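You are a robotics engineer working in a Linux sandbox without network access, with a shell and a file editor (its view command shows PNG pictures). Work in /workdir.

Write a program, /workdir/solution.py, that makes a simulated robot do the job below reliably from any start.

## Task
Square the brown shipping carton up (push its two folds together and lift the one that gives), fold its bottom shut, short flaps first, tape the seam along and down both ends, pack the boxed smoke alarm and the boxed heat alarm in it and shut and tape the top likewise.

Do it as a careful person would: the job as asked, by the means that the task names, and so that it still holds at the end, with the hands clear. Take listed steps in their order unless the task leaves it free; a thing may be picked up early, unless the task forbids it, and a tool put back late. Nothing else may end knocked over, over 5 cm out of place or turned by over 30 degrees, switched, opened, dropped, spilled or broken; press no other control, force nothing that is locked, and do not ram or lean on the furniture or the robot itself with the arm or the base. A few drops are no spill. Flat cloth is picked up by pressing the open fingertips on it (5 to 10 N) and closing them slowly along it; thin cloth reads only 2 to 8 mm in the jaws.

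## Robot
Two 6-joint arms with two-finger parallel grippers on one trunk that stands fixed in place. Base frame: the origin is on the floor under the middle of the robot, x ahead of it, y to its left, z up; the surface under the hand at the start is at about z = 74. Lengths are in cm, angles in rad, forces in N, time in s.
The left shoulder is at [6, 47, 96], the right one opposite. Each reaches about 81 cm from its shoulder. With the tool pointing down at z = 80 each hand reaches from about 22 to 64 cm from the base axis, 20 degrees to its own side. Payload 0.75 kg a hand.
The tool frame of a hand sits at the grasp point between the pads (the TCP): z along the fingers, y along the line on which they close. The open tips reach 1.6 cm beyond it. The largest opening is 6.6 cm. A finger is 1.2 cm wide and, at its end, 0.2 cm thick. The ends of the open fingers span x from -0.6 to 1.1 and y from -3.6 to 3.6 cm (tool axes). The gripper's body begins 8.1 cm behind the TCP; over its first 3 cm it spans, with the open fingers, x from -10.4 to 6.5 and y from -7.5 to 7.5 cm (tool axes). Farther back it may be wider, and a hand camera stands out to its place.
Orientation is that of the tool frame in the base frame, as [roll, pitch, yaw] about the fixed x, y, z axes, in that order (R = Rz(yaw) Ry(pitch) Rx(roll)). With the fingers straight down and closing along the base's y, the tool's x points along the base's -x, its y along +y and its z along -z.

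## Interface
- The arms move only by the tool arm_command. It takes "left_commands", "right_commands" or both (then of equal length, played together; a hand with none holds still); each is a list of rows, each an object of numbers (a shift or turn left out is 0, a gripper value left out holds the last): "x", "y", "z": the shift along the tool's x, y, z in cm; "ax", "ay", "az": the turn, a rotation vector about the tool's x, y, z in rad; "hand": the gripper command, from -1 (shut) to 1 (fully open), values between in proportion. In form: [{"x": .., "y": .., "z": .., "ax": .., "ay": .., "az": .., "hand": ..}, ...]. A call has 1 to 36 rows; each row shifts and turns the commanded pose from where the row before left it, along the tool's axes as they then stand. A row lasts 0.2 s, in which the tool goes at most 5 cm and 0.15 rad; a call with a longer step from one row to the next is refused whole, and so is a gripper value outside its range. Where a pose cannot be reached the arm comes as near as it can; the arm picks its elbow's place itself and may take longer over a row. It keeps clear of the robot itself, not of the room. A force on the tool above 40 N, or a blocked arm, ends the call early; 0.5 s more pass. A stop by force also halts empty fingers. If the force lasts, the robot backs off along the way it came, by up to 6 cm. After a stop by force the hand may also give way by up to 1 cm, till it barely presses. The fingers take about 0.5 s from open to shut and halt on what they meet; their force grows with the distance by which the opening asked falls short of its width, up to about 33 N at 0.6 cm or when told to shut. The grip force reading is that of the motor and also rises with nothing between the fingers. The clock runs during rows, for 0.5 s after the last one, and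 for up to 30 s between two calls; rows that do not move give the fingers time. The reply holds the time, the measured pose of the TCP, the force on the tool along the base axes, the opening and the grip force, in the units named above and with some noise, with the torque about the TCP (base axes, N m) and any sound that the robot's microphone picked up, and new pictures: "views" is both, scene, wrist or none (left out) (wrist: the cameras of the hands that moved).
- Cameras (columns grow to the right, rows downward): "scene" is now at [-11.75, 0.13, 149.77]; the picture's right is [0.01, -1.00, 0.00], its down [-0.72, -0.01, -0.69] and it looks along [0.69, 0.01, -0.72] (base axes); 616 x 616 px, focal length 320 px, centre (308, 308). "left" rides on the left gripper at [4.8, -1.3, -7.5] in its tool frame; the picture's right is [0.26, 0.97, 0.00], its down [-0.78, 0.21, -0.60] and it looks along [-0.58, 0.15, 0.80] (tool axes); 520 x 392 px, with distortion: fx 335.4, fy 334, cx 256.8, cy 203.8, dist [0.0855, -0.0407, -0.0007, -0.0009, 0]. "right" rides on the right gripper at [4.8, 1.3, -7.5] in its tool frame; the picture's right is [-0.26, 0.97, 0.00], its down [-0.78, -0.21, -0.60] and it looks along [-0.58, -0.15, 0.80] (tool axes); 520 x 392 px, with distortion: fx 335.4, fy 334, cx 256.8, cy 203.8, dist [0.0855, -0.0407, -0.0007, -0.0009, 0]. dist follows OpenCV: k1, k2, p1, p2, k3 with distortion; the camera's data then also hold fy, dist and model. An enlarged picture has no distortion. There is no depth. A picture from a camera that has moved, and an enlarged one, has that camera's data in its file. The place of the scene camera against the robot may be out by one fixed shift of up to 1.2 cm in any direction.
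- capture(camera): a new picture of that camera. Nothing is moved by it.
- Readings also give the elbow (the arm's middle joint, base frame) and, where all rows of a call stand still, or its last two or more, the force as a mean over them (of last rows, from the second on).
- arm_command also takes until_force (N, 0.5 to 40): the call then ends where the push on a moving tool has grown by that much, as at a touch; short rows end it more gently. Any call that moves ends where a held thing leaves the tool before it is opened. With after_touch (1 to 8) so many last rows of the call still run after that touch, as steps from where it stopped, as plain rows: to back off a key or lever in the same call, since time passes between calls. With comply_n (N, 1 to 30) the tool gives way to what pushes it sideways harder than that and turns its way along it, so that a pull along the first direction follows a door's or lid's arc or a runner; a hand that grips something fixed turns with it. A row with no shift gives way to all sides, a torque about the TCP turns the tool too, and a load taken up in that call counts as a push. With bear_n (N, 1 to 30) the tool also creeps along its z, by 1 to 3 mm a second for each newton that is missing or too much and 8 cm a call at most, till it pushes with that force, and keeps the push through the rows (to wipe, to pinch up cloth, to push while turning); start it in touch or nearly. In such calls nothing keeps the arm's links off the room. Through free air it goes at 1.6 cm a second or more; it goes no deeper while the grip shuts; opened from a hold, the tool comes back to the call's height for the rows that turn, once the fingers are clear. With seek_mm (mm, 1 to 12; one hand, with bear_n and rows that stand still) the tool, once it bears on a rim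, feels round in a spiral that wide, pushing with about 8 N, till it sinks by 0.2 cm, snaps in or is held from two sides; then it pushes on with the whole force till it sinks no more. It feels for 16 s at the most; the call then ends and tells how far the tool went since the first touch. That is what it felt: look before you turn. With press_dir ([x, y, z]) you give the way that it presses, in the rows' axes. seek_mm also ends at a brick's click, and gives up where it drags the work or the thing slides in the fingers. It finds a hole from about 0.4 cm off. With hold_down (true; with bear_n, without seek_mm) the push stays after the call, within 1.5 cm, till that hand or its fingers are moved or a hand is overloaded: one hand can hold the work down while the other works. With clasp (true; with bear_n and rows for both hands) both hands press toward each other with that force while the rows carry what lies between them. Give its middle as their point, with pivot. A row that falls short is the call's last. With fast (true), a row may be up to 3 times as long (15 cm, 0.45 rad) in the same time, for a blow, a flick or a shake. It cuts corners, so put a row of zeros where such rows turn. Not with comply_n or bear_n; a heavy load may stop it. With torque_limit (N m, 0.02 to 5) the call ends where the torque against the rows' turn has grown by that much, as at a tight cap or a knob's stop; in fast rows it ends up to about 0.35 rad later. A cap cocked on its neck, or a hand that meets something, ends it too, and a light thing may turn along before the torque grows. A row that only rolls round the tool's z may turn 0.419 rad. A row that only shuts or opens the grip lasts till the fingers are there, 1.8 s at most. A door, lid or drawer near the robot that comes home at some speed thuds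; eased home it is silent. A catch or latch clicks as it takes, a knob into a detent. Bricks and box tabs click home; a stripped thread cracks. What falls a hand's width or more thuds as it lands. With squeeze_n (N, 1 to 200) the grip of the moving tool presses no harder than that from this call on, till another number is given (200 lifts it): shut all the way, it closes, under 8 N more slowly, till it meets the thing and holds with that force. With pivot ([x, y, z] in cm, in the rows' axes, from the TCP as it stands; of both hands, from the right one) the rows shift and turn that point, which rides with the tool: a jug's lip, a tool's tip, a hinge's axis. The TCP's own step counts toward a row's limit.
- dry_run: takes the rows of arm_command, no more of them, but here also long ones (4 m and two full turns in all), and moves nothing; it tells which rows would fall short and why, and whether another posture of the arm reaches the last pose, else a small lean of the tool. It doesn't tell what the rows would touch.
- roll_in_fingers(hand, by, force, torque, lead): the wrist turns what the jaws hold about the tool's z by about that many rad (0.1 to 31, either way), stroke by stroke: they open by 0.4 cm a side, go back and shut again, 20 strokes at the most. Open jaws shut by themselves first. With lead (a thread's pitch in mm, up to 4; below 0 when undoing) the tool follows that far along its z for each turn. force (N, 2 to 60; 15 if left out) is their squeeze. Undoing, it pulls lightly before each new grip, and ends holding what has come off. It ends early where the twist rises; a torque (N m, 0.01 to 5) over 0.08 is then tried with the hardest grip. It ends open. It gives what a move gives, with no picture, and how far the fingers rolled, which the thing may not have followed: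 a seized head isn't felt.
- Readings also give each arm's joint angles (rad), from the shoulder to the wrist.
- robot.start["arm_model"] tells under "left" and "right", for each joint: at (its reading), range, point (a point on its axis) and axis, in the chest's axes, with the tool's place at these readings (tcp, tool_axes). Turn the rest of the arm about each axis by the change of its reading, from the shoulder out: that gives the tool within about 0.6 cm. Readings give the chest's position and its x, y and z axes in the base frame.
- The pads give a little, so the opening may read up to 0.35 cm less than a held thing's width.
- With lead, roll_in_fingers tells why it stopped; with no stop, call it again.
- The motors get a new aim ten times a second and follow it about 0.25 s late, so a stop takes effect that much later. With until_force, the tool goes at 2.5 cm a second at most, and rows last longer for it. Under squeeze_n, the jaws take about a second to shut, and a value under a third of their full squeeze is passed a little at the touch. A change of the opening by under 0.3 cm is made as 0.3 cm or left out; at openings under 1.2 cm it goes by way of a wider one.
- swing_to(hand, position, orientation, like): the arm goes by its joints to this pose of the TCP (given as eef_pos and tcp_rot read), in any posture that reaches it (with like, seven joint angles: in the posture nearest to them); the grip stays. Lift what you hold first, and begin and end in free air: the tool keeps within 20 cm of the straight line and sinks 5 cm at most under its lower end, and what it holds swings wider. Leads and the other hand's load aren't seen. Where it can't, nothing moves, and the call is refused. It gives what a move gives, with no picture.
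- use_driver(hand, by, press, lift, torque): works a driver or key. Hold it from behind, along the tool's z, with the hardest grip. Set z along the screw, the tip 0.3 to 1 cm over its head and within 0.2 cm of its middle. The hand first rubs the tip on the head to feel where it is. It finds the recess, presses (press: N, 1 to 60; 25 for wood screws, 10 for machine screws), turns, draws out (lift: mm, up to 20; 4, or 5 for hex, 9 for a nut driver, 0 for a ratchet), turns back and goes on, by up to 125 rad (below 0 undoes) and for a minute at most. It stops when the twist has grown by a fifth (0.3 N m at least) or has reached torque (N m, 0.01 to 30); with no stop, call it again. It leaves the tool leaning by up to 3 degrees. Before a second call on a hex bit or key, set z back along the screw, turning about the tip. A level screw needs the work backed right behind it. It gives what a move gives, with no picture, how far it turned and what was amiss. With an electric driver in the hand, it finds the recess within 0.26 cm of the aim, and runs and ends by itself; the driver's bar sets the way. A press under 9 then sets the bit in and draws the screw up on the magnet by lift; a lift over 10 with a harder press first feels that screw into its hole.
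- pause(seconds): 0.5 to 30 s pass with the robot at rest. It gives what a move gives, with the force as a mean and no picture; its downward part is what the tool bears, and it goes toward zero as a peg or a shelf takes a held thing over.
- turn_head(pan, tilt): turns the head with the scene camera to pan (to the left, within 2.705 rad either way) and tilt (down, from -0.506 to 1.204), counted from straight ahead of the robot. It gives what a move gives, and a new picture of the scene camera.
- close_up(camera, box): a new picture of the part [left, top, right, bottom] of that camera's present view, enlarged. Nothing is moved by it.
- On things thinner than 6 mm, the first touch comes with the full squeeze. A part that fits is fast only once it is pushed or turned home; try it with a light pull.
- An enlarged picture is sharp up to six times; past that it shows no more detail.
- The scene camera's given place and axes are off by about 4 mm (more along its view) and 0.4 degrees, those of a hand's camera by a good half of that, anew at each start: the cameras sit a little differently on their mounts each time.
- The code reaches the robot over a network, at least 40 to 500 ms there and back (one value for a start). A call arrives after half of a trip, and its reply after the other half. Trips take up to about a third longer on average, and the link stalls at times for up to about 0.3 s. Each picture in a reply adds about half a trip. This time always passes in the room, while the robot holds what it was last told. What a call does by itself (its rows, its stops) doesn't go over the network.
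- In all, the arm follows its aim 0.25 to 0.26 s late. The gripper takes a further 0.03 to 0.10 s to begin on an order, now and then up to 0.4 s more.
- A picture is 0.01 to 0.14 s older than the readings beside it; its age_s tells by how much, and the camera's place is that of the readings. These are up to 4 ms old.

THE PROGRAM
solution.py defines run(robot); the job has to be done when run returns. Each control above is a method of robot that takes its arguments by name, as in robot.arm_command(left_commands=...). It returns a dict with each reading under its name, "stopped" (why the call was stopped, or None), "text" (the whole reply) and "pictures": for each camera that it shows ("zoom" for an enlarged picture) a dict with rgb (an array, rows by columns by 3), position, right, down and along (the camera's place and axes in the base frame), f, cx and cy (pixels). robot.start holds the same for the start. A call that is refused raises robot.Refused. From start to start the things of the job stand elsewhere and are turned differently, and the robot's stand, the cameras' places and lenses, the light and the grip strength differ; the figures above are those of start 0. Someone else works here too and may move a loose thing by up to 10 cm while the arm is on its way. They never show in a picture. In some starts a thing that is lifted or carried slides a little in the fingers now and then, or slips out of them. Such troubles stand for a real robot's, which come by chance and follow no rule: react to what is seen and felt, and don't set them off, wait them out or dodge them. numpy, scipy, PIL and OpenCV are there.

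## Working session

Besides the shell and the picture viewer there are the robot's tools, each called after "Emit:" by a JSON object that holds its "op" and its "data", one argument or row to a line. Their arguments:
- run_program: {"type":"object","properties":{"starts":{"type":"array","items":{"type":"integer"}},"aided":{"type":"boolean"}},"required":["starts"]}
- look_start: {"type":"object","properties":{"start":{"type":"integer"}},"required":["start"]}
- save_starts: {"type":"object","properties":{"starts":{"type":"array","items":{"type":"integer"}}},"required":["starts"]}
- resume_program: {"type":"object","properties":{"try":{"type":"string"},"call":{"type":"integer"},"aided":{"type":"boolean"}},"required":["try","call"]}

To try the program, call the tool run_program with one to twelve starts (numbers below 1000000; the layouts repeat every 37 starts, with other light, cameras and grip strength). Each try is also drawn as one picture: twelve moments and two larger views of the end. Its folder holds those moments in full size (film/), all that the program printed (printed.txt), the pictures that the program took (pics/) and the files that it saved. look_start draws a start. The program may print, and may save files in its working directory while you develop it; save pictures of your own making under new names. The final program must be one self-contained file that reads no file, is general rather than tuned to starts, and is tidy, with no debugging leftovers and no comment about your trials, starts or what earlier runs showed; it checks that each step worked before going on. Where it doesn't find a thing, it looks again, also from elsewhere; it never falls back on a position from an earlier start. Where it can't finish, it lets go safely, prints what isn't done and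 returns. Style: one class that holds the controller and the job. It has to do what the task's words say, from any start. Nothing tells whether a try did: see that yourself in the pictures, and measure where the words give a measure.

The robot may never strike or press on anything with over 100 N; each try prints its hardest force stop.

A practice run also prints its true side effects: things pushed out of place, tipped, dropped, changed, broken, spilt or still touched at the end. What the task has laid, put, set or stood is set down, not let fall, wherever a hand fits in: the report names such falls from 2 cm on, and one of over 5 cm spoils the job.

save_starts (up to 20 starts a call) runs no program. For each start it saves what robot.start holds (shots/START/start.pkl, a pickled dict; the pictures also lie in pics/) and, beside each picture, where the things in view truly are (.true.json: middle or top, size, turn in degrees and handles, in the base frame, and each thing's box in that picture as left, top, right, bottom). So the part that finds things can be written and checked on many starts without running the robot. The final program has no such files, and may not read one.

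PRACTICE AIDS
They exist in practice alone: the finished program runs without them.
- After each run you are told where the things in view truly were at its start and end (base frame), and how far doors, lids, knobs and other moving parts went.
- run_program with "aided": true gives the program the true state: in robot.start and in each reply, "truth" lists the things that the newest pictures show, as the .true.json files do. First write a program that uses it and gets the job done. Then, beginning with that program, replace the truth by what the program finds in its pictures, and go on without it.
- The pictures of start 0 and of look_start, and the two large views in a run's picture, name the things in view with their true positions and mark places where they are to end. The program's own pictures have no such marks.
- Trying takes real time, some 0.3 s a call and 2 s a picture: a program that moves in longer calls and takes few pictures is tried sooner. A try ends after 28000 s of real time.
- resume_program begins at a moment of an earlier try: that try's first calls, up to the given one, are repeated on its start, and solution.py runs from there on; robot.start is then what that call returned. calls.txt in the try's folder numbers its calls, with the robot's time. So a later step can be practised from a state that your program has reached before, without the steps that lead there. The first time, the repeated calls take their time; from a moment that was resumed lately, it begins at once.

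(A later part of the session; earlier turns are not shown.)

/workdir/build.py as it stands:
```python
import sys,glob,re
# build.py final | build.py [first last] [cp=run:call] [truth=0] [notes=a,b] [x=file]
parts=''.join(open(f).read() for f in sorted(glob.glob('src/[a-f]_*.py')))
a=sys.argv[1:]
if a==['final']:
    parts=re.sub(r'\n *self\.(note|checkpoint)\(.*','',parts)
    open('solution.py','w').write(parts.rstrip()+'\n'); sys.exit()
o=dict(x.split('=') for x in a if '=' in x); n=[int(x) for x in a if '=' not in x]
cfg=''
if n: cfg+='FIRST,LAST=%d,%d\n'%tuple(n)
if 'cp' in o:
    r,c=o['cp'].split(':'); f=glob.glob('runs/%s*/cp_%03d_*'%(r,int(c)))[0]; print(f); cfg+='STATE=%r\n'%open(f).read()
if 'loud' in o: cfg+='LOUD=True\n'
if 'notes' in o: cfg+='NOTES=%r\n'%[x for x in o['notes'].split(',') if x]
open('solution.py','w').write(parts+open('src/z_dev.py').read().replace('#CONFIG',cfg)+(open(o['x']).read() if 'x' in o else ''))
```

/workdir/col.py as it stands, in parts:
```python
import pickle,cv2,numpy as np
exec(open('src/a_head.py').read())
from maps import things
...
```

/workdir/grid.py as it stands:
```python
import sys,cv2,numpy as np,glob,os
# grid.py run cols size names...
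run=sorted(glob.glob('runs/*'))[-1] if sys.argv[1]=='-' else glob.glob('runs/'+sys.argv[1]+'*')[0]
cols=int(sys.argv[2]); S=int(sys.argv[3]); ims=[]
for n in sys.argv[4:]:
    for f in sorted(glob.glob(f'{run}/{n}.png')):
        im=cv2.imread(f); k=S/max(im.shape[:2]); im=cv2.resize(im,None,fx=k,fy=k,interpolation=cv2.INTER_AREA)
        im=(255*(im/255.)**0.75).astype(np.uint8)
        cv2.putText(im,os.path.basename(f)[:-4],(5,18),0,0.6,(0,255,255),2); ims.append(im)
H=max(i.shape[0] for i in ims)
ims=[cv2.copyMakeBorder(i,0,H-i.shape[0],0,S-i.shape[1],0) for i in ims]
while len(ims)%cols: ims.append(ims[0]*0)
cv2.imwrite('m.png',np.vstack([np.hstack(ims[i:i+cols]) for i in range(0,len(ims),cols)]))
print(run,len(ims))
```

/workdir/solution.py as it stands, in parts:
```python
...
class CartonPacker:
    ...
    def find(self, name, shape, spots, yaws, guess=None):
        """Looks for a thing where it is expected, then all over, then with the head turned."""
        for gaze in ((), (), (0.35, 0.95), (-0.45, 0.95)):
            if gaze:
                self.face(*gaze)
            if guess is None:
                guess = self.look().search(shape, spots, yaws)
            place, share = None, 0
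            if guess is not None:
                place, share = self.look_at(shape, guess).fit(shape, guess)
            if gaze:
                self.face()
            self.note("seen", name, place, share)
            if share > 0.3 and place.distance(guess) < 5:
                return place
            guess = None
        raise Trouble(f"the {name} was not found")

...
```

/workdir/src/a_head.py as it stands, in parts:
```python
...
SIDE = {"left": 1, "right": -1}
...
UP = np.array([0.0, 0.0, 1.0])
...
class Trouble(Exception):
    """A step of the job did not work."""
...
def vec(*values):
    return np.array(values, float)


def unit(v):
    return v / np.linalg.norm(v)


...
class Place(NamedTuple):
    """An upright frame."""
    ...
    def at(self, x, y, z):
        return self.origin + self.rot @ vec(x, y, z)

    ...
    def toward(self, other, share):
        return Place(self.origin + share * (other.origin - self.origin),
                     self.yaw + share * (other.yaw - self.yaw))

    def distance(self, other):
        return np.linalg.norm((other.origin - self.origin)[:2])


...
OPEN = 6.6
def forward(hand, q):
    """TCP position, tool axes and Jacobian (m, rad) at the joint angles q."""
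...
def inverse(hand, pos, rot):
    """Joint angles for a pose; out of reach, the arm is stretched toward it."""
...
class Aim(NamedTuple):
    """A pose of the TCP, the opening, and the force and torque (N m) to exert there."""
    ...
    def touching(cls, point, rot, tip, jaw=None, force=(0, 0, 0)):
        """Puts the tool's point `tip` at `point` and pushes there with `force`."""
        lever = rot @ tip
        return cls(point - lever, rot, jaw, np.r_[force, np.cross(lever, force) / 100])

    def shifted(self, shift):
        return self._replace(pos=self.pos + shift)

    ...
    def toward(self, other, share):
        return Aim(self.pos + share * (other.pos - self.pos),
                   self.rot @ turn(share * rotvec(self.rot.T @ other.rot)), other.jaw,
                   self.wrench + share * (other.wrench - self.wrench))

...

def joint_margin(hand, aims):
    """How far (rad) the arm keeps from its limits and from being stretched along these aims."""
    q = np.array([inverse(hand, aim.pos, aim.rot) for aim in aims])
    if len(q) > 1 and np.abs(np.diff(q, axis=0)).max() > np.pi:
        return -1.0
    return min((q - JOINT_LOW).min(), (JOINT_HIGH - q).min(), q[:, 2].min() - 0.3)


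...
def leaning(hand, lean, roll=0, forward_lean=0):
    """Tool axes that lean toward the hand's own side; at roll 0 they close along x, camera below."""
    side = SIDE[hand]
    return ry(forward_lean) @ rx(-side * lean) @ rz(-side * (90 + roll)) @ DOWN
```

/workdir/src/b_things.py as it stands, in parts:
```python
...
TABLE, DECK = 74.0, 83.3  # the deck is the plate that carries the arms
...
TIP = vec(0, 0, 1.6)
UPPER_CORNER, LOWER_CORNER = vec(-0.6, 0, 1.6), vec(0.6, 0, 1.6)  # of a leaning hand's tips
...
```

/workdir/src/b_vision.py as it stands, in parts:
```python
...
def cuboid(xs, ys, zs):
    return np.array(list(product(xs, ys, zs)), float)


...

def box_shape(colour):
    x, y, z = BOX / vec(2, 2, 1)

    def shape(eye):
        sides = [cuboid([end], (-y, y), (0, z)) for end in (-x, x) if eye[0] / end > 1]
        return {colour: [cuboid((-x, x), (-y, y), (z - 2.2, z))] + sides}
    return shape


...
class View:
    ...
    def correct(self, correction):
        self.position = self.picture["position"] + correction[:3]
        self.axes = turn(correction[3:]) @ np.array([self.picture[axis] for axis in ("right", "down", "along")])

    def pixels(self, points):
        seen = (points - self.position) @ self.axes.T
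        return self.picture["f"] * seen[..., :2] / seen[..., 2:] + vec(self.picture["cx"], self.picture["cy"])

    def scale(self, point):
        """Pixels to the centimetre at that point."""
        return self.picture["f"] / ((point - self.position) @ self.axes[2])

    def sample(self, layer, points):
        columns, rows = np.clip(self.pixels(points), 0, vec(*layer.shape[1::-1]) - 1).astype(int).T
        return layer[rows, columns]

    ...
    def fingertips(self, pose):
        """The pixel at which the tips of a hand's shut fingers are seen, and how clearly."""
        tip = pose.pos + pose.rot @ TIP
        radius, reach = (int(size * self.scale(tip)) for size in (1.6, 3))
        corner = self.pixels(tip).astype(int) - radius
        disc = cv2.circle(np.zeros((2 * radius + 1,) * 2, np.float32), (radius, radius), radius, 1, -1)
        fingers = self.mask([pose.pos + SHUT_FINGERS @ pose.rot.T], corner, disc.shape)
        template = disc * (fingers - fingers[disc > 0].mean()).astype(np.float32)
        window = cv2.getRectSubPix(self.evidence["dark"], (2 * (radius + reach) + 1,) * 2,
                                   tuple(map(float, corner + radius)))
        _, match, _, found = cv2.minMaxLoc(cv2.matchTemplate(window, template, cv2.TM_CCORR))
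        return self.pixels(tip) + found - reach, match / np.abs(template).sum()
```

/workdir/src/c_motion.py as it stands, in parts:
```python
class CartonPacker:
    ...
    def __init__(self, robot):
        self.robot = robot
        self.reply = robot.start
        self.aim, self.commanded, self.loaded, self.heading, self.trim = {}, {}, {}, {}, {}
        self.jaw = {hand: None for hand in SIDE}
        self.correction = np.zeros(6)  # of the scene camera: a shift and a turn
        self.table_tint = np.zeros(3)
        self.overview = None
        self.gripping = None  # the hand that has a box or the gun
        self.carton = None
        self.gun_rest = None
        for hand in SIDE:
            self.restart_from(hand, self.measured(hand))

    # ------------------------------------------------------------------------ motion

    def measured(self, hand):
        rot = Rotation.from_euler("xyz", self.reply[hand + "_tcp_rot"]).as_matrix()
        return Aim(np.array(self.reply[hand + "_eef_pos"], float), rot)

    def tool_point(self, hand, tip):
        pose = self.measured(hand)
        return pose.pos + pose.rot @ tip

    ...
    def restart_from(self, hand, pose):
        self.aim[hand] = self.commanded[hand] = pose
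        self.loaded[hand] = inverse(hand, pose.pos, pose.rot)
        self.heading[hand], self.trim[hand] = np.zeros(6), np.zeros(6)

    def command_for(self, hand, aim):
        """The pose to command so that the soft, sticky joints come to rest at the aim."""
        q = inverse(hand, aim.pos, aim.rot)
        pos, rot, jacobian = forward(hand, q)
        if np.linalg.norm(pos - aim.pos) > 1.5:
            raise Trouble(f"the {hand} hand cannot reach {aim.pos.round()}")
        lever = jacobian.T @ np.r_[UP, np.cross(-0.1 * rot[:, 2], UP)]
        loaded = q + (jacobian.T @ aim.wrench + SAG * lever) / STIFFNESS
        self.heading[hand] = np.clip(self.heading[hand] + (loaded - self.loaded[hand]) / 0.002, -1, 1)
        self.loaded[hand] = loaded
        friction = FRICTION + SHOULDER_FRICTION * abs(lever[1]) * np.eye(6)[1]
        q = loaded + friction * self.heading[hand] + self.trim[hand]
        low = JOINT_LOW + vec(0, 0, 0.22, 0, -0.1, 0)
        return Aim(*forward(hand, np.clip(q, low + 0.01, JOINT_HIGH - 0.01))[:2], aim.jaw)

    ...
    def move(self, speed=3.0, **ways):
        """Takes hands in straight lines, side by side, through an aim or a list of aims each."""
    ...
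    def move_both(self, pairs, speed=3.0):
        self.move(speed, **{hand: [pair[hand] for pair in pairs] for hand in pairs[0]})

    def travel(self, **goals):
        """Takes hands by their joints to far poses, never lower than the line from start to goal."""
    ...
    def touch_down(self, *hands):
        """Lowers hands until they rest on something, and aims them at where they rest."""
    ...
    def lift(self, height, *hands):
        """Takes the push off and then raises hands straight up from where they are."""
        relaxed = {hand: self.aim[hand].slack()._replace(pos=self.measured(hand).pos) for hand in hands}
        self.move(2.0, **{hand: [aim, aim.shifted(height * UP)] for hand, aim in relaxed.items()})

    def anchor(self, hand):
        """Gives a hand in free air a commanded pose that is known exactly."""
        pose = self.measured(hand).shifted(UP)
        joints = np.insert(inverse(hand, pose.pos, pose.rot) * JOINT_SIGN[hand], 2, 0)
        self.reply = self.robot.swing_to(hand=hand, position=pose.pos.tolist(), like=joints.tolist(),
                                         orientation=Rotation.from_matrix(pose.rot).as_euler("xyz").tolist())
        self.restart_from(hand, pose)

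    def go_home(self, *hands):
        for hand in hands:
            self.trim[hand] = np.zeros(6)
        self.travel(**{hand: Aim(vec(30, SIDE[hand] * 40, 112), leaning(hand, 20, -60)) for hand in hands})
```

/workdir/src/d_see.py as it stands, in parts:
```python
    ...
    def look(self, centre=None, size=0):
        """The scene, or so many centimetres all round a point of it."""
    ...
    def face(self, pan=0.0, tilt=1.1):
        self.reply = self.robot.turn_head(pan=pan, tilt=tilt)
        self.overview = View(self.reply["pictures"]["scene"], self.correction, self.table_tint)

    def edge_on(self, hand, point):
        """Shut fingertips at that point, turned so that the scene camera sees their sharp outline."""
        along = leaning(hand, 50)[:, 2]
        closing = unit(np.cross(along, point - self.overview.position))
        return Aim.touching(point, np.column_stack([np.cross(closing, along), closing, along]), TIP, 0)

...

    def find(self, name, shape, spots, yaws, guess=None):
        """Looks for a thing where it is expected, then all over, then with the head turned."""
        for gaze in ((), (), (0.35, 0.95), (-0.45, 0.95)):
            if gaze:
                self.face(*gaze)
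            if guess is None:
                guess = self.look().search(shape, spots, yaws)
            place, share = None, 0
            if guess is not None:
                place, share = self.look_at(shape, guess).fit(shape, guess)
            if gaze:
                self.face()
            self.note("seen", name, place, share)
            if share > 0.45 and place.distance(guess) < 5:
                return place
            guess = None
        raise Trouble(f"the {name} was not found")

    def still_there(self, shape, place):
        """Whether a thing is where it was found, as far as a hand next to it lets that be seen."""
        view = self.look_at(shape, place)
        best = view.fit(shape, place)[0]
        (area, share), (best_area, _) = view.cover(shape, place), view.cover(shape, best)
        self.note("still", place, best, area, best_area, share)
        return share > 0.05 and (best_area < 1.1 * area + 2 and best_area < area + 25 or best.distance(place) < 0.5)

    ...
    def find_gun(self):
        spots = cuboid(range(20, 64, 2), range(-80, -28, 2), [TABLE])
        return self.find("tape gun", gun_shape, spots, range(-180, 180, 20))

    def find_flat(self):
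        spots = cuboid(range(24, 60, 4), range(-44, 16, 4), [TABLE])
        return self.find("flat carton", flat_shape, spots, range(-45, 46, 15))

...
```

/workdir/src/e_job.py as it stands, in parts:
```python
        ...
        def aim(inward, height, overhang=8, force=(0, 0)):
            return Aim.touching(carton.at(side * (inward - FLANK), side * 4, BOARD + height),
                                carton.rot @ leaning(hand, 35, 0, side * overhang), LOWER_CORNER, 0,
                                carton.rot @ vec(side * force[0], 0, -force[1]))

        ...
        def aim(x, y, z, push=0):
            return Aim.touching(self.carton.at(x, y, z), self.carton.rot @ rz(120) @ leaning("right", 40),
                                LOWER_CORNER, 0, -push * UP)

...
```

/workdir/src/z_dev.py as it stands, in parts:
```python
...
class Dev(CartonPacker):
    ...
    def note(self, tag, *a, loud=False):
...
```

```bash
cd /workdir; python3 - <<'E'
import re
def sub(f,a,b,n=1):
    s=open(f).read(); assert a in s,(f,a); open(f,'w').write(s.replace(a,b,n))
f='src/c_motion.py'
sub(f,'''        self.table_tint = np.zeros(3)
''','''        self.offset = {hand: np.zeros(6) for hand in SIDE}  # of the joints, from what they read
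        self.table_tint = np.zeros(3)
''')
sub(f,'''            self.restart_from(hand, self.measured(hand))

    # ---''','''            self.restart_from(hand, self.reading(hand))

    # ---''')
sub(f,'''    def measured(self, hand):
        rot = Rotation.from_euler("xyz", self.reply[hand + "_tcp_rot"]).as_matrix()
        return Aim(np.array(self.reply[hand + "_eef_pos"], float), rot)
''','''    def reading(self, hand):
        rot = Rotation.from_euler("xyz", self.reply[hand + "_tcp_rot"]).as_matrix()
        return Aim(np.array(self.reply[hand + "_eef_pos"], float), rot)

    def measured(self, hand):
        return offset_pose(hand, self.reading(hand), self.offset[hand])
''')
sub(f,'''        self.aim[hand] = self.commanded[hand] = pose
        self.loaded[hand] = inverse(hand, pose.pos, pose.rot)
''','''        self.commanded[hand], self.aim[hand] = pose, offset_pose(hand, pose, self.offset[hand])
        self.loaded[hand] = inverse(hand, pose.pos, pose.rot) + self.offset[hand]
''')
sub(f,"+ self.trim[hand]\n        low","+ self.trim[hand] - self.offset[hand]\n        low")
sub(f,'''            self.restart_from(hand, self.measured(hand))
            self.jaw''','''            self.restart_from(hand, self.reading(hand))
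            self.jaw''')
sub(f,"pose = self.measured(hand).shifted(UP)","pose = self.reading(hand).shifted(UP)")
sub('src/a_head.py','''def joint_margin(''','''def offset_pose(hand, pose, offset):
    """Where the tool is if the joints stand that far from those of the pose."""
    return Aim(*forward(hand, inverse(hand, pose.pos, pose.rot) + offset)[:2])


def joint_margin(''')
f='src/d_see.py'
s=open(f).read()
a=s.index('    def edge_on'); b=s.index('    def find(self')
s=s[:a]+'''    def edge_on(self, hand, point, lean, forward_lean):
        """Shut fingertips at that point, turned so that the scene camera sees their sharp outline."""
        along = leaning(hand, lean, 0, forward_lean)[:, 2]
        closing = unit(np.cross(along, point - self.overview.position))
        return Aim.touching(point, np.column_stack([np.cross(closing, along), closing, along]), TIP, 0)

    def sight_fingertips(self):
        """Shows the fingertips to the scene camera in many postures; gives the clear sightings."""
        sightings = []
        for x, spread, z, *leans in POSTURES:
            middle = vec(x, -8, z)
            self.travel(**{hand: self.edge_on(hand, middle + vec(0, side * spread, 0), *leans)
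                           for hand, side in SIDE.items()})
            view = self.look(middle, spread + 8)
            for hand in SIDE:
                pixel, match = view.fingertips(self.reading(hand))
                self.note("tip", hand, self.tool_point(hand, TIP), (pixel - view.pixels(self.tool_point(hand, TIP))) / view.scale(middle), match)
                if match > 0.75:
                    sightings.append((hand, self.reading(hand), view, pixel))
        self.go_home(*SIDE)
        return sightings

    def calibrate(self):
        """Learns the table's colour, how the camera sits and how far the joints stand from what they read."""
        self.face()
        tint = self.overview.sample(self.overview.tint, cuboid(range(28, 54), range(-70, 10), [TABLE]))
        tint = tint[tint[:, 2] > 0.6 * np.percentile(tint[:, 2], 60)]
        self.table_tint = np.median(tint[tint[:, 1] < np.percentile(tint[:, 1], 20) + 0.03], axis=0)

        def misses(values):
            self.correction = values[:6] * CAMERA_PLAY
            self.offset = dict(zip(SIDE, values[6:].reshape(2, 6) * JOINT_PLAY))
            for hand, reading, view, pixel in sightings:
                view.correct(self.correction)
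                pose = offset_pose(hand, reading, self.offset[hand])
                tip = pose.pos + pose.rot @ SEEN_TIP
                yield (view.pixels(tip) - pixel) / view.scale(tip)

        def errors(values):
            spreads = np.ravel(list(misses(values))) / 0.12
            return np.r_[spreads / (1 + spreads ** 2 / 4) ** 0.25, values]

        sightings = []
        for _ in range(3):
            self.offset = {hand: np.zeros(6) for hand in SIDE}
            sightings += self.sight_fingertips()
            for limit in (1.0, 0.5, 0.5):
                values = least_squares(errors, np.zeros(18)).x
                sightings = [seen for seen, miss in zip(sightings, list(misses(values))) if np.hypot(*miss) < limit]
            self.note("calibrated", len(sightings), self.correction * np.repeat([1, 57.3], 3), *[57.3 * o for o in self.offset.values()], np.std(list(misses(values))))
            if all(sum(seen[0] == hand for seen in sightings) >= 7 for hand in SIDE):
                self.overview = None
                return
        raise Trouble("the fingertips were not seen clearly")

'''+s[b:]
s=s.replace("share > 0.45","share > 0.3")
open(f,'w').write(s)
f='src/b_vision.py'
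sub(f,'''

def box_shape''','''
SEEN_TIP = vec(0, 0, 1.25)  # where a picture shows them to end
CAMERA_PLAY = vec(0.8, 0.8, 0.8, 0.006, 0.006, 0.006)  # how far the camera may be off (cm, rad) ...
JOINT_PLAY = np.radians([0.5, 0.3, 0.4, 2, 2, 2])  # ... and the joints
# Where the fingertips are shown: x, distance to either side, z, lean and forward lean.
POSTURES = ((28, 30, 102, 0, 10), (26, 14, 94, 0, 25), (34, 12, 96, 0, 15), (36, 6, 92, 45, -5),
            (38, 8, 94, 50, -15), (26, 6, 98, 60, 20), (26, 26, 102, 60, 25), (38, 28, 92, 40, 35),
            (36, 30, 94, 35, -20), (26, 30, 102, 25, -10))


def box_shape''')
sub(f,"for size in (1.6, 3))","for size in (1.6, 3.5))")
E
sed -n 1,14p src/b_vision.py; python3 build.py 0 3 notes=
```

```text
# ---------------------------------------------------------------------------- seeing
# A shape is a function of the camera's place in the thing's own frame. It gives, for each
# colour, the convex solids of that colour as sets of points.

def cuboid(xs, ys, zs):
    return np.array(list(product(xs, ys, zs)), float)


SHUT_FINGERS = np.vstack([cuboid((-0.35, 0.35), (-0.1, 0.1), [1.6]), cuboid((-1.5, 1.5), (-1.35, 1.35), [-1.5])])

SEEN_TIP = vec(0, 0, 1.25)  # where a picture shows them to end
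CAMERA_PLAY = vec(0.8, 0.8, 0.8, 0.006, 0.006, 0.006)  # how far the camera may be off (cm, rad) ...
```

Emit:
{"op": "run_program", "data": {
  "starts": [5,12,20],
  "aided": true
}}

```text
start 5: the program ran to its end; ended at 268 s after 145 calls; force stops 0; side effects: sh smoke is still touched; sh heat is still touched; picture: runs/066_start5/film.png
truly, at the start (base frame, cm): brown shipping carton middle [34.3, -24.0, 74.2], turned -62.0 degrees; boxed smoke alarm middle [30.8, 4.6, 79.2], turned 70.0 degrees; brown shipping carton inside top [29.3, -26.7, 82.8], turned -62.0 degrees; boxed heat alarm middle [48.6, 4.4, 79.2], turned 162.0 degrees; brown shipping carton back wall middle [42.3, -39.0, 75.2], turned to 178.0 degrees (shut 90.0, open 0.0); brown shipping carton back bottom flap middle [32.9, -44.0, 75.2], turned to 0.0 degrees (shut 90.0, open 0.0); brown shipping carton back top flap middle [51.7, -34.1, 75.2], turned to -0.0 degrees (shut 90.0, open 0.0); brown shipping carton left top flap middle [41.7, -16.1, 74.9], turned to 0.0 degrees (shut 90.0, open 0.0); red tape gun middle [42.4, -63.8, 76.9], turned 5.0 degrees; brown shipping carton left wall middle [32.7, -20.9, 74.9], turned to 2.0 degrees (shut 90.0, open 0.0); brown shipping carton front bottom flap middle [24.9, -29.0, 74.2], turned to 0.0 degrees (shut 90.0, open 0.0); brown shipping carton front top flap middle [43.7, -19.0, 74.2], turned to 0.0 degrees (shut 90.0, open 0.0); brown shipping carton left bottom flap middle [23.6, -25.7, 74.9], turned to 0.0 degrees (shut 90.0, open 0.0); carton leaflet middle [72.3, -32.0, 87.3], turned -100.0 degrees
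truly, at the end (base frame, cm): brown shipping carton middle [34.7, -4.7, 74.2], turned -72.0 degrees; boxed smoke alarm middle [-2.1, 0.2, 88.5], turned -91.0 degrees; brown shipping carton inside top [29.2, -6.4, 82.8], turned -72.0 degrees; boxed heat alarm middle [9.0, -0.1, 88.5], turned -90.0 degrees; brown shipping carton right bottom flap middle [31.1, -27.3, 74.5], turned to -0.0 degrees (shut 90.0, open 0.0); brown shipping carton back bottom flap middle [29.7, -24.1, 75.2], turned to 0.0 degrees (shut 90.0, open 0.0); brown shipping carton right wall middle [40.9, -24.2, 74.5], turned to 2.0 degrees (shut 90.0, open 0.0); brown shipping carton back wall middle [39.8, -20.8, 75.2], turned to 178.0 degrees (shut 90.0, open 0.0); red tape gun middle [42.4, -63.8, 76.9], turned 5.0 degrees
truly, parts that move: brown shipping carton back wall turns from 90 (shut) to 0 (open) degrees: 178 at the start, 178 to 178 on the way, 178 at the end; brown shipping carton back bottom flap turns from 90 (shut) to 0 (open) degrees: 0 at the start, 0 to 0 on the way, 0 at the end; brown shipping carton back top flap turns from 90 (shut) to 0 (open) degrees: -0 at the start, -0.2 to -0 on the way, -0.1 at the end; brown shipping carton left top flap turns from 90 (shut) to 0 (open) degrees: 0 at the start, 0 to 0 on the way, 0 at the end; brown shipping carton left wall turns from 90 (shut) to 0 (open) degrees: 2 at the start, 2 to 2 on the way, 2 at the end; brown shipping carton front bottom flap turns from 90 (shut) to 0 (open) degrees: 0 at the start, 0 to 0.1 on the way, 0.1 at the end; brown shipping carton front top flap turns from 90 (shut) to 0 (open) degrees: 0 at the start, 0 to 0.1 on the way, 0.1 at the end; brown shipping carton left bottom flap turns from 90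 (shut) to 0 (open) degrees: 0 at the start, 0 to 0 on the way, 0 at the end
FAILED Trouble('the flat carton could not be laid out') ['square_up:902', 'lay_out:825']
145 failed  |  wall - B - - - 0 T - - - -

start 12: the program ran to its end; ended at 236 s after 137 calls; force stops 0; side effects: sh smoke is still touched; sh heat is still touched; picture: runs/066_start12/film.png
truly, at the start (base frame, cm): brown shipping carton middle [38.1, -1.4, 74.2], turned -72.0 degrees; boxed smoke alarm middle [32.3, 28.4, 79.2], turned 97.0 degrees; brown shipping carton inside top [32.7, -3.1, 82.8], turned -72.0 degrees; boxed heat alarm middle [46.7, 20.5, 79.2], turned 4.0 degrees; brown shipping carton left wall middle [37.0, 2.0, 74.9], turned to 2.0 degrees (shut 90.0, open 0.0); brown shipping carton left bottom flap middle [27.3, -1.2, 74.9], turned to 0.0 degrees (shut 90.0, open 0.0); brown shipping carton front bottom flap middle [28.0, -4.6, 74.2], turned to 0.0 degrees (shut 90.0, open 0.0); brown shipping carton back wall middle [43.3, -17.5, 75.2], turned to 178.0 degrees (shut 90.0, open 0.0); brown shipping carton back bottom flap middle [33.2, -20.8, 75.2], turned to 0.0 degrees (shut 90.0, open 0.0); brown shipping carton left top flap middle [46.7, 5.2, 74.9], turned to 0.0 degrees (shut 90.0, open 0.0); brown shipping carton front top flap middle [48.2, 1.9, 74.2], turned to 0.0 degrees (shut 90.0, open 0.0); brown shipping carton back top flap middle [53.5, -14.2, 75.2], turned to 0.0 degrees (shut 90.0, open 0.0); carton leaflet middle [74.9, -8.7, 87.3], turned -100.0 degrees
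truly, at the end (base frame, cm): brown shipping carton middle [36.7, 1.1, 74.2], turned -79.0 degrees; boxed smoke alarm middle [-1.8, 0.4, 88.5], turned -91.0 degrees; brown shipping carton inside top [31.1, 0.0, 82.8], turned -79.0 degrees; boxed heat alarm middle [9.4, -0.2, 88.5], turned 90.0 degrees; red tape gun middle [47.4, -43.8, 76.9], turned 5.0 degrees; brown shipping carton right bottom flap middle [30.7, -21.0, 74.5], turned to -0.0 degrees (shut 90.0, open 0.0); brown shipping carton back bottom flap middle [29.6, -17.7, 75.2], turned to 0.0 degrees (shut 90.0, open 0.0); brown shipping carton right wall middle [40.7, -19.0, 74.5], turned to 2.0 degrees (shut 90.0, open 0.0)
truly, parts that move: brown shipping carton left wall turns from 90 (shut) to 0 (open) degrees: 2 at the start, 2 to 2 on the way, 2 at the end; brown shipping carton left bottom flap turns from 90 (shut) to 0 (open) degrees: 0 at the start, 0 to 0 on the way, 0 at the end; brown shipping carton front bottom flap turns from 90 (shut) to 0 (open) degrees: 0 at the start, 0 to 0.1 on the way, 0 at the end; brown shipping carton back wall turns from 90 (shut) to 0 (open) degrees: 178 at the start, 178 to 178 on the way, 178 at the end; brown shipping carton back bottom flap turns from 90 (shut) to 0 (open) degrees: 0 at the start, 0 to 0 on the way, 0 at the end; brown shipping carton left top flap turns from 90 (shut) to 0 (open) degrees: 0 at the start, 0 to 0 on the way, 0 at the end; brown shipping carton front top flap turns from 90 (shut) to 0 (open) degrees: 0 at the start, 0 to 0.1 on the way, 0.1 at the end; brown shipping carton back top flap turns from 90 (shut) to 0 (open) degrees: 0 at the start, 0 to 0 on the way, 0 at the end
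43 seen smoke alarm (-1.7 1.6 83.3|89) 0.67  ERR 0.07 1.18 0.3
FAILED Trouble('the flat carton could not be laid out') ['square_up:902', 'lay_out:825']
137 failed  |  wall - B - - - 0 T - - - -

start 20: the program ran to its end; ended at 241 s after 141 calls; force stops 0; side effects: sh smoke is still touched; sh heat is still touched; picture: runs/066_start20/film.png
truly, at the start (base frame, cm): brown shipping carton middle [45.8, -21.1, 74.2], turned -98.0 degrees; boxed smoke alarm middle [39.4, 6.1, 79.2], turned 48.0 degrees; brown shipping carton inside top [40.2, -20.3, 82.8], turned -98.0 degrees; boxed heat alarm middle [57.9, 4.8, 79.2], turned 152.0 degrees; brown shipping carton left bottom flap middle [36.2, -16.2, 74.9], turned to 0.0 degrees (shut 90.0, open 0.0); brown shipping carton front bottom flap middle [35.3, -19.6, 74.2], turned to 0.0 degrees (shut 90.0, open 0.0); brown shipping carton back bottom flap middle [33.0, -36.4, 75.2], turned to 0.0 degrees (shut 90.0, open 0.0); brown shipping carton left wall middle [46.3, -17.6, 74.9], turned to 2.0 degrees (shut 90.0, open 0.0); brown shipping carton back wall middle [43.5, -37.9, 75.2], turned to 178.0 degrees (shut 90.0, open 0.0); brown shipping carton left top flap middle [56.5, -19.0, 74.9], turned to 0.0 degrees (shut 90.0, open 0.0); brown shipping carton front top flap middle [56.4, -22.6, 74.2], turned to 0.0 degrees (shut 90.0, open 0.0)
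truly, at the end (base frame, cm): brown shipping carton middle [39.3, -4.5, 74.2], turned -103.0 degrees; boxed smoke alarm middle [-2.7, -0.1, 88.5], turned -90.0 degrees; brown shipping carton inside top [33.7, -3.2, 82.8], turned -103.0 degrees; boxed heat alarm middle [8.3, -0.2, 88.5], turned 91.0 degrees; brown shipping carton right wall middle [34.8, -24.5, 74.5], turned to 2.0 degrees (shut 90.0, open 0.0); brown shipping carton back wall middle [35.6, -21.0, 75.2], turned to 178.0 degrees (shut 90.0, open 0.0); brown shipping carton right top flap middle [44.8, -26.7, 74.5], turned to -0.0 degrees (shut 90.0, open 0.0); brown shipping carton back bottom flap middle [25.2, -18.7, 75.2], turned to 0.0 degrees (shut 90.0, open 0.0); brown shipping carton back top flap middle [46.0, -23.4, 75.2], turned to 0.0 degrees (shut 90.0, open 0.0); red tape gun middle [42.4, -63.8, 76.9], turned 5.0 degrees
truly, parts that move: brown shipping carton left bottom flap turns from 90 (shut) to 0 (open) degrees: 0 at the start, 0 to 0 on the way, 0 at the end; brown shipping carton front bottom flap turns from 90 (shut) to 0 (open) degrees: 0 at the start, 0 to 0.1 on the way, 0.1 at the end; brown shipping carton back bottom flap turns from 90 (shut) to 0 (open) degrees: 0 at the start, 0 to 0 on the way, 0 at the end; brown shipping carton left wall turns from 90 (shut) to 0 (open) degrees: 2 at the start, 2 to 2 on the way, 2 at the end; brown shipping carton back wall turns from 90 (shut) to 0 (open) degrees: 178 at the start, 178 to 178 on the way, 178 at the end; brown shipping carton left top flap turns from 90 (shut) to 0 (open) degrees: 0 at the start, 0 to 0 on the way, 0 at the end; brown shipping carton front top flap turns from 90 (shut) to 0 (open) degrees: 0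 at the start, 0 to 0.1 on the way, 0.1 at the end; brown shipping carton back top flap turns from 90 (shut) to 0 (open) degrees: 0 at the start, 0 to 0 on the way, 0 at the end
FAILED Trouble('the flat carton could not be laid out') ['square_up:902', 'lay_out:825']
141 failed  |  wall - B - - - 0 T - - - 0
```

```bash
cd /workdir; for s in 5 12 20; do echo == $s; grep -v " tip " runs/066_start$s/log.txt | cut -c1-170; done
```

```text
== 5
== 0 t=0 0 getting ready
25 calibrated 20 [ 0.37  0.07  0.67 -0.18  0.33  0.19] [ 0.16  0.05  0.17  1.46  1.34 -0.  ] [ 0.01  0.02 -0.24  1.74 -0.72 -0.  ] 0.04  
== 25 t=47 1 setting the boxes aside
27 seen smoke alarm (30.6 5.0 74.0|72) 0.65  ERR -0.17 0.45 2.3
29 seen heat alarm (48.3 5.0 74.0|-17) 0.53  ERR -0.28 0.58 1.3
34 still (30.6 5.0 74.0|72) (30.6 5.1 74.0|73) 29.45 29.62 0.36  
47 seen smoke alarm (-2.1 0.3 83.3|89) 0.89  ERR -0.00 0.15 -0.0
49 seen heat alarm (48.3 5.0 74.0|-17) 0.56  ERR -0.27 0.58 1.1
54 still (48.3 5.0 74.0|-17) (48.3 5.0 74.0|-17) 42.36 42.42 0.44  
65 seen smoke alarm (-2.1 0.3 83.3|89) 0.89  ERR 0.00 0.15 0.0
67 seen heat alarm (9.0 0.1 83.3|90) 0.86  ERR -0.03 0.21 0.2
== 67 t=124 2 squaring the carton up
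69 seen tape gun (42.7 -63.2 74.0|6) 0.93  
71 seen flat carton (38.4 -31.0 74.0|29) 0.89  ERR 0.10 0.50 0.8
74 still (38.4 -31.0 74.0|29) (38.4 -31.0 74.0|29) 759.55 759.55 0.71  
83 seen flat carton (38.2 -12.7 74.0|21) 0.88  ERR 0.16 0.67 0.4
86 still (38.2 -12.7 74.0|21) (38.3 -12.7 74.0|21) 726.81 727.77 0.68  
96 seen flat carton (37.6 -12.2 74.0|22) 0.86  ERR 0.10 0.57 0.6
99 still (37.6 -12.2 74.0|22) (37.7 -12.2 74.0|21) 712.04 712.54 0.66  
108 seen flat carton (38.2 -12.2 74.0|20) 0.88  ERR 0.21 0.67 -0.2
111 still (38.2 -12.2 74.0|20) (38.2 -12.1 74.0|20) 730.48 730.73 0.68  
121 seen flat carton (37.2 -11.9 74.0|20) 0.86  ERR 0.15 0.52 -0.0
124 still (37.2 -11.9 74.0|20) (37.3 -11.9 74.0|20) 706.72 706.94 0.66  
133 seen flat carton (38.2 -12.6 74.0|18) 0.89  ERR 0.24 0.58 -0.4
136 still (38.2 -12.6 74.0|18) (38.3 -12.6 74.0|17) 747.21 747.40 0.70  
FAILED Trouble('the flat carton could not be laid out') ['square_up:902', 'lay_out:825']
145 failed  |  wall - B - - - 0 T - - - -
== 12
== 0 t=0 0 getting ready
25 calibrated 20 [ 0.07 -0.42  0.19  0.06 -0.07  0.15] [-0.54  0.01 -0.04  2.33  0.66 -0.  ] [-0.11 -0.02 -0.25  1.41 -0.18 -0.  ] 0.05  
== 25 t=43 1 setting the boxes aside
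27 seen smoke alarm (32.1 28.7 74.0|97) 0.72  ERR -0.17 0.27 0.3
29 seen heat alarm (46.8 20.8 74.0|4) 0.40  ERR 0.06 0.30 0.1
32 still (32.1 28.7 74.0|97) (32.1 28.6 74.0|97) 43.80 43.85 0.50  
43 seen smoke alarm (-1.7 1.6 83.3|89) 0.67  ERR 0.07 1.18 0.3
45 seen heat alarm (46.7 20.8 74.0|4) 0.44  ERR 0.04 0.29 0.2
48 still (46.7 20.8 74.0|4) (46.7 20.8 74.0|4) 36.74 36.76 0.38  
59 seen smoke alarm (-1.8 0.6 83.3|89) 0.74  ERR 0.05 0.15 0.2
61 seen heat alarm (9.4 0.0 83.3|90) 0.71  ERR 0.04 0.21 0.3
== 61 t=109 2 squaring the carton up
63 seen tape gun (47.5 -43.4 74.0|5) 0.93  ERR 0.09 0.38 0.2
65 seen flat carton (41.0 -9.0 74.0|18) 0.95  ERR 0.25 0.44 -0.2
68 still (41.0 -9.0 74.0|18) (41.0 -9.0 74.0|18) 810.97 810.99 0.77  
78 seen flat carton (37.7 -6.0 74.0|13) 0.91  ERR 0.45 0.44 -0.7
81 still (37.7 -6.0 74.0|13) (37.7 -6.0 74.0|13) 786.24 786.36 0.74  
90 seen flat carton (38.2 -6.1 74.0|13) 0.92  ERR 0.29 0.45 -0.6
93 still (38.2 -6.1 74.0|13) (38.2 -6.1 74.0|13) 800.83 801.15 0.75  
102 seen flat carton (37.4 -5.8 74.0|12) 0.91  ERR 0.41 0.50 -0.5
105 still (37.4 -5.8 74.0|12) (37.4 -5.8 74.0|12) 783.00 783.31 0.73  
114 seen flat carton (38.5 -6.7 74.0|13) 0.93  ERR 0.33 0.45 -0.3
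117 still (38.5 -6.7 74.0|13) (38.5 -6.7 74.0|13) 810.65 811.19 0.76  
126 seen flat carton (37.5 -5.6 74.0|11) 0.92  ERR 0.29 0.38 -0.6
129 still (37.5 -5.6 74.0|11) (37.6 -5.7 74.0|11) 800.52 801.07 0.75  
FAILED Trouble('the flat carton could not be laid out') ['square_up:902', 'lay_out:825']
137 failed  |  wall - B - - - 0 T - - - -
== 20
== 0 t=0 0 getting ready
25 calibrated 20 [ 1.54  0.02  0.38 -0.21  0.17 -0.55] [ 0.2   0.08  0.12 -2.14 -3.47  0.  ] [ 0.32  0.12  0.04 -1.7  -0.89 -0.  ] 0.05  
== 25 t=44 1 setting the boxes aside
27 seen smoke alarm (40.2 5.9 74.0|48) 0.67  ERR 0.80 -0.25 0.1
29 seen heat alarm (58.5 4.3 74.0|152) 0.49  ERR 0.57 -0.53 -0.2
32 still (40.2 5.9 74.0|48) (40.2 5.9 74.0|48) 50.31 50.38 0.55  
43 seen smoke alarm (-1.9 -0.1 83.3|89) 0.88  ERR 0.82 -0.01 -0.8
45 seen heat alarm (58.5 4.3 74.0|152) 0.51  ERR 0.63 -0.53 -0.3
50 still (58.5 4.3 74.0|152) (58.5 4.2 74.0|152) 36.66 36.78 0.38  
64 seen smoke alarm (-1.9 -0.1 83.3|89) 0.89  ERR 0.81 -0.01 -0.5
66 seen heat alarm (9.1 -0.3 83.3|90) 0.86  ERR 0.84 -0.12 -0.7
== 66 t=112 2 squaring the carton up
68 seen tape gun (42.3 -63.7 74.0|5) 0.92  ERR -0.11 0.09 -0.4
70 seen flat carton (45.5 -29.7 74.0|-9) 0.90  ERR 0.85 -0.19 -0.9
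73 still (45.5 -29.7 74.0|-9) (45.5 -29.7 74.0|-9) 762.48 762.89 0.73  
82 seen flat carton (38.9 -13.9 74.0|-14) 0.89  ERR 0.84 -0.27 -1.5
85 still (38.9 -13.9 74.0|-14) (39.0 -13.9 74.0|-13) 779.68 780.11 0.73  
94 seen flat carton (38.5 -13.2 74.0|-14) 0.89  ERR 0.82 -0.22 -1.8
97 still (38.5 -13.2 74.0|-14) (38.6 -13.3 74.0|-14) 772.58 773.10 0.72  
106 seen flat carton (38.4 -13.1 74.0|-14) 0.88  ERR 0.80 -0.25 -1.9
109 still (38.4 -13.1 74.0|-14) (38.5 -13.2 74.0|-13) 768.72 769.00 0.72  
118 seen flat carton (38.3 -13.1 74.0|-14) 0.88  ERR 0.81 -0.34 -2.1
121 still (38.3 -13.1 74.0|-14) (38.5 -13.2 74.0|-13) 767.52 767.94 0.72  
130 seen flat carton (38.3 -13.0 74.0|-14) 0.88  ERR 0.73 -0.24 -2.1
133 still (38.3 -13.0 74.0|-14) (38.4 -13.1 74.0|-14) 767.59 768.01 0.72  
FAILED Trouble('the flat carton could not be laid out') ['square_up:902', 'lay_out:825']
141 failed  |  wall - B - - - 0 T - - - 0
```

View /workdir/runs/066_start12/film.png

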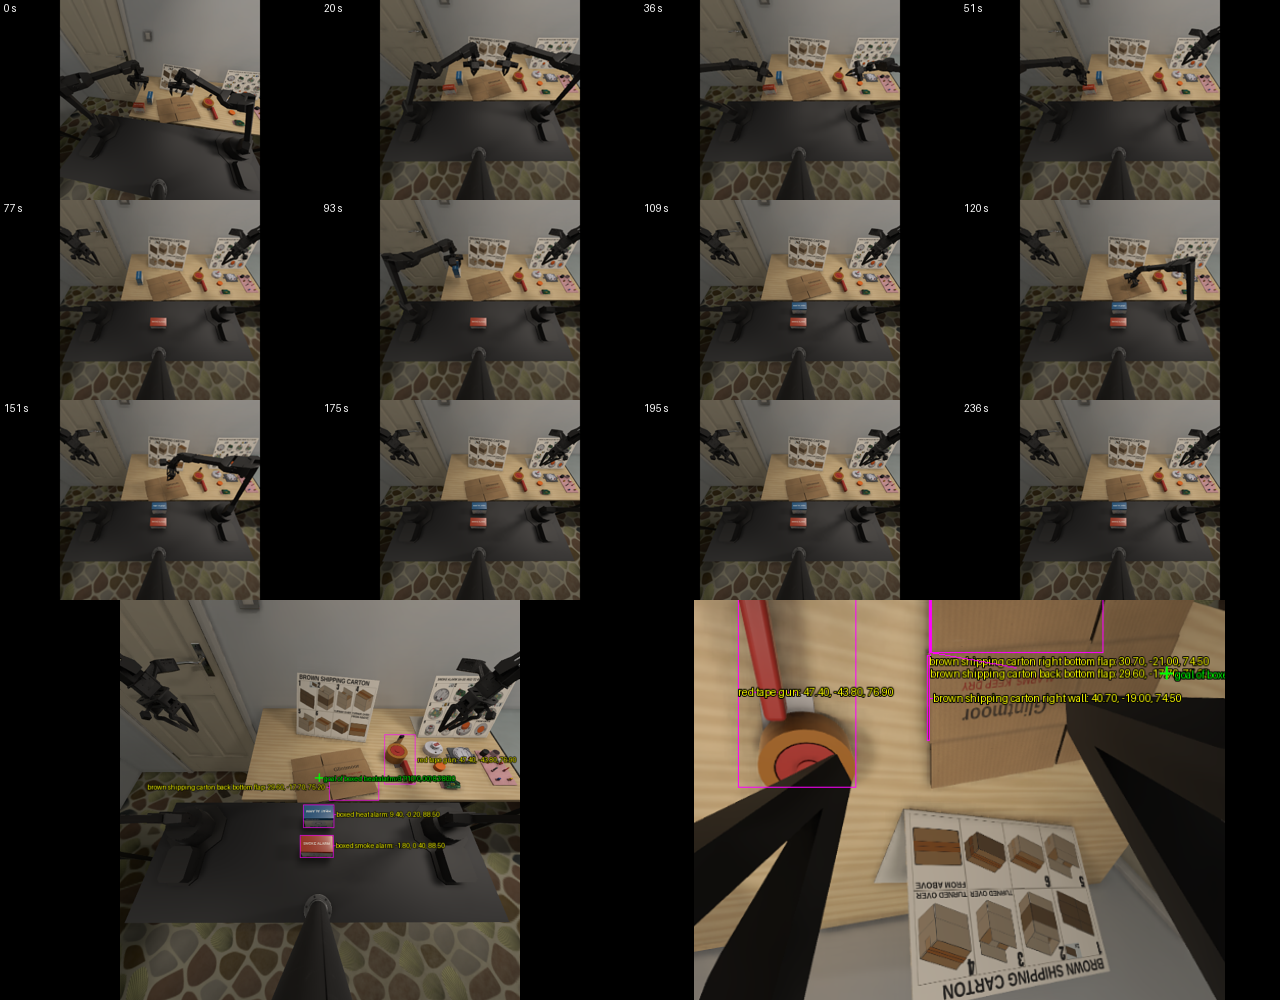

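```bash
cd /workdir; cat > ed.py <<'E'
def sub(f,a,b,n=1):
    f='src/'+f+'.py'; s=open(f).read(); assert a in s,(f,a); open(f,'w').write(s.replace(a,b,n))
def between(f,a,b,new):
    f='src/'+f+'.py'; s=open(f).read(); i=s.index(a); j=s.index(b,i+1) if b else len(s); open(f,'w').write(s[:i]+new+s[j:])
E
python3 - <<'E'
from ed import *
between('e_job','    def lay_out','    @staticmethod\n    def at_fold','''    def drag_flat(self, flat, goal):
        """Slides the flat carton under the fingertips: of both hands, which turns it too, if both reach it."""
        def pressing(hand, place, height=0.0, press=0.0):
            drag = 0.4 * unit(goal.at(*spots[hand]) - flat.at(*spots[hand]) + 0.01)
            return Aim.touching(place.at(*spots[hand]) + height * UP, place.rot @ leaning(hand, 30), LOWER_CORNER,
                                OPEN, press * (drag - UP))

        spots = {"left": (-2, 10, 1.3), "right": (-2, -12, 1.3)}
        reaching = [hand for hand in SIDE if joint_margin(hand, [pressing(hand, flat, h) for h in (0, 14)]) > 0.1]
        if len(reaching) < 2:
            spots = {hand: (-2, -1, 1.3) for hand in reaching}
        self.travel(**{hand: pressing(hand, flat, 14) for hand in spots})
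        self.move(**{hand: pressing(hand, flat, 3) for hand in spots})
        if self.still_there(flat_shape, flat):
            self.move(0.5, **{hand: pressing(hand, flat, 0.5) for hand in spots})
            self.touch_down(*spots)
            level = {hand: self.aim[hand].pos[2] - pressing(hand, flat).pos[2] for hand in spots}
            self.move_both([{hand: pressing(hand, flat.toward(goal, share), level[hand], 9) for hand in spots}
                            for share in np.linspace(0, 1, 5)], 1.2)
        self.lift(16, *spots)
        self.go_home(*spots)

    def lay_out(self):
        """Brings the flat carton to where both hands get at its folds."""
        self.gun_rest = self.find_gun()
        goal = Place(vec(38, max(-12, self.gun_rest.origin[1] + 37.5), TABLE), 0)
        for _ in range(7):
            flat = self.find_flat()
            if flat.distance(goal) < 2 and abs(flat.yaw) < 5:
                return
            self.drag_flat(flat, goal)
        raise Trouble("the flat carton could not be laid out")

''')
E
ls runs/066_start5/cp_* runs/066_start12/cp_* runs/066_start20/cp_*; python3 build.py 2 3 cp=066_start5:67
```

```text
runs/066_start12/cp_000_0_getting_ready.b64
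runs/066_start12/cp_025_1_setting_the_boxes_aside.b64
runs/066_start12/cp_061_2_squaring_the_carton_up.b64
runs/066_start20/cp_000_0_getting_ready.b64
runs/066_start20/cp_025_1_setting_the_boxes_aside.b64
runs/066_start20/cp_066_2_squaring_the_carton_up.b64
runs/066_start5/cp_000_0_getting_ready.b64
runs/066_start5/cp_025_1_setting_the_boxes_aside.b64
runs/066_start5/cp_067_2_squaring_the_carton_up.b64
runs/066_start5/cp_067_2_squaring_the_carton_up.b64
```

Emit:
{"op": "resume_program", "data": {
  "try": "066_start5",
  "call": 67,
  "aided": true
}}

```text
start 5: the program ran to its end; ended at 228 s after 60 calls; force stops 1, the hardest at 41 N; side effects: shipper back is still touched; sh smoke is still touched; sh heat is still touched; picture: runs/067_start5/film.png
truly, at the start (base frame, cm): brown shipping carton middle [34.3, -24.0, 74.2], turned -62.0 degrees; boxed smoke alarm middle [30.8, 4.6, 79.2], turned 70.0 degrees; brown shipping carton inside top [29.3, -26.7, 82.8], turned -62.0 degrees; boxed heat alarm middle [48.6, 4.4, 79.2], turned 162.0 degrees; brown shipping carton back wall middle [42.3, -39.0, 75.2], turned to 178.0 degrees (shut 90.0, open 0.0); brown shipping carton back bottom flap middle [32.9, -44.0, 75.2], turned to 0.0 degrees (shut 90.0, open 0.0); brown shipping carton back top flap middle [51.7, -34.1, 75.2], turned to -0.0 degrees (shut 90.0, open 0.0); brown shipping carton left top flap middle [41.7, -16.1, 74.9], turned to 0.0 degrees (shut 90.0, open 0.0); red tape gun middle [42.4, -63.8, 76.9], turned 5.0 degrees; brown shipping carton left wall middle [32.7, -20.9, 74.9], turned to 2.0 degrees (shut 90.0, open 0.0); brown shipping carton front bottom flap middle [24.9, -29.0, 74.2], turned to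 0.0 degrees (shut 90.0, open 0.0); brown shipping carton front top flap middle [43.7, -19.0, 74.2], turned to 0.0 degrees (shut 90.0, open 0.0); brown shipping carton left bottom flap middle [23.6, -25.7, 74.9], turned to 0.0 degrees (shut 90.0, open 0.0); carton leaflet middle [72.3, -32.0, 87.3], turned -100.0 degrees
truly, at the end (base frame, cm): brown shipping carton middle [38.7, -3.7, 74.2], turned -90.0 degrees; boxed smoke alarm middle [-2.1, 0.2, 88.5], turned -91.0 degrees; brown shipping carton inside top [32.9, -3.6, 82.8], turned -90.0 degrees; boxed heat alarm middle [9.0, -0.1, 88.5], turned -90.0 degrees; brown shipping carton back wall middle [38.6, -20.7, 75.2], turned to 178.0 degrees (shut 90.0, open 0.0); brown shipping carton left wall middle [38.7, -0.2, 74.9], turned to 2.0 degrees (shut 90.0, open 0.0); brown shipping carton back top flap middle [49.2, -20.7, 75.2], turned to -0.2 degrees (shut 90.0, open 0.0); brown shipping carton back bottom flap middle [28.0, -20.6, 75.2], turned to 0.0 degrees (shut 90.0, open 0.0); brown shipping carton left bottom flap middle [28.4, -0.1, 74.9], turned to 0.0 degrees (shut 90.0, open 0.0); brown shipping carton left top flap middle [48.9, -0.2, 74.9], turned to 0.0 degrees (shut 90.0, open 0.0); brown shipping carton front top flap middle [49.3, -3.7, 74.2], turned to 0.1 degrees (shut 90.0, open 0.0); brown shipping carton front bottom flap middle [28.0, -3.6, 74.2], turned to 0.2 degrees (shut 90.0, open 0.0); carton leaflet middle [72.3, -32.0, 87.3], turned -100.0 degrees
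truly, parts that move: brown shipping carton back wall turns from 90 (shut) to 0 (open) degrees: 178 at the start, 178 to 178 on the way, 178 at the end; brown shipping carton back bottom flap turns from 90 (shut) to 0 (open) degrees: 0 at the start, 0 to 0 on the way, 0 at the end; brown shipping carton back top flap turns from 90 (shut) to 0 (open) degrees: -0 at the start, -0.2 to -0 on the way, -0.2 at the end; brown shipping carton left top flap turns from 90 (shut) to 0 (open) degrees: 0 at the start, 0 to 0 on the way, 0 at the end; brown shipping carton left wall turns from 90 (shut) to 0 (open) degrees: 2 at the start, 2 to 2 on the way, 2 at the end; brown shipping carton front bottom flap turns from 90 (shut) to 0 (open) degrees: 0 at the start, 0 to 0.2 on the way, 0.2 at the end; brown shipping carton front top flap turns from 90 (shut) to 0 (open) degrees: 0 at the start, 0 to 0.1 on the way, 0.1 at the end; brown shipping carton left bottom flap turns from 90 (shut) to 0 (open) degrees: 0 at the start, 0 to 0 on the way, 0 at the end
124 seen tube (39.0 -8.9 74.0|-1) 0.96 186.96  ERR 0.93 -16.66 -1.2 |  wall 2 B 0 -0 0 0 T 0 - 0 -0
  TEXT 126 stopped in row 10 (right hand): the force on the tool passed its limit at 41 N (the readings are from after the stop); the commanded pose is now the measured one
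FAILED Stopped('stopped in row 10 (right hand): the force on the tool passed its limit at 41 N (the readings are from after the stop); the commanded pose is now the measured one') ['square_up:915', 'bend_square:896', 'move:489', 'play:458', 'after_stop:469']
127 failed  |  wall 2 B 0 - 0 0 T 0 - 0 -0
```

```bash
cd /workdir; cut -c1-200 runs/067_start5/log.txt; python3 grid.py 067_start5 3 420 'g*at_fold*' 'g*lifted*' 'g*swung*'
```

```text
== 67 t=127 2 squaring the carton up
69 seen tape gun (42.7 -63.2 74.0|6) 0.93  
71 seen flat carton (38.4 -31.0 74.0|29) 0.89  ERR 0.07 0.56 0.5
74 still (38.4 -31.0 74.0|29) (38.4 -31.1 74.0|29) 773.28 773.75 0.72  
83 seen flat carton (38.7 -14.1 74.0|13) 0.92  ERR 0.14 0.58 -0.0
86 still (38.7 -14.1 74.0|13) (38.9 -14.1 74.0|12) 747.77 749.56 0.70  
97 seen flat carton (38.6 -11.9 74.0|-3) 0.93  ERR 0.32 0.53 0.2
99 seen flat carton (38.6 -11.9 74.0|-3) 0.93  ERR 0.31 0.53 0.1
105 still (38.6 -11.9 74.0|-3) (38.6 -11.9 74.0|-3) 996.79 996.79 0.94  
116 at fold [0.02 1.08 0.64] 0.18 [ -0.06 -39.65   1.17]  |  wall 2 B 0 -0 0 0 T 0 - 0 -0
119 lifted [-1.73 -0.78  0.67] [ -1.47 -36.53   3.71]  |  wall 2 B 0 - 0 0 T 0 - 0 -0
121 swung [ -0.04 -34.5   12.97]  |  wall 2 B 0 - 0 0 T 0 - 0 -0
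124 seen tube (39.0 -8.9 74.0|-1) 0.96 186.96  ERR 0.93 -16.66 -1.2 |  wall 2 B 0 -0 0 0 T 0 - 0 -0
  TEXT 126 stopped in row 10 (right hand): the force on the tool passed its limit at 41 N (the readings are from after the stop); the commanded pose is now the measured one
FAILED Stopped('stopped in row 10 (right hand): the force on the tool passed its limit at 41 N (the readings are from after the stop); the commanded pose is now the measured one') ['square_up:915', 'b
127 failed  |  wall 2 B 0 - 0 0 T 0 - 0 -0
runs/067_start5 3
```

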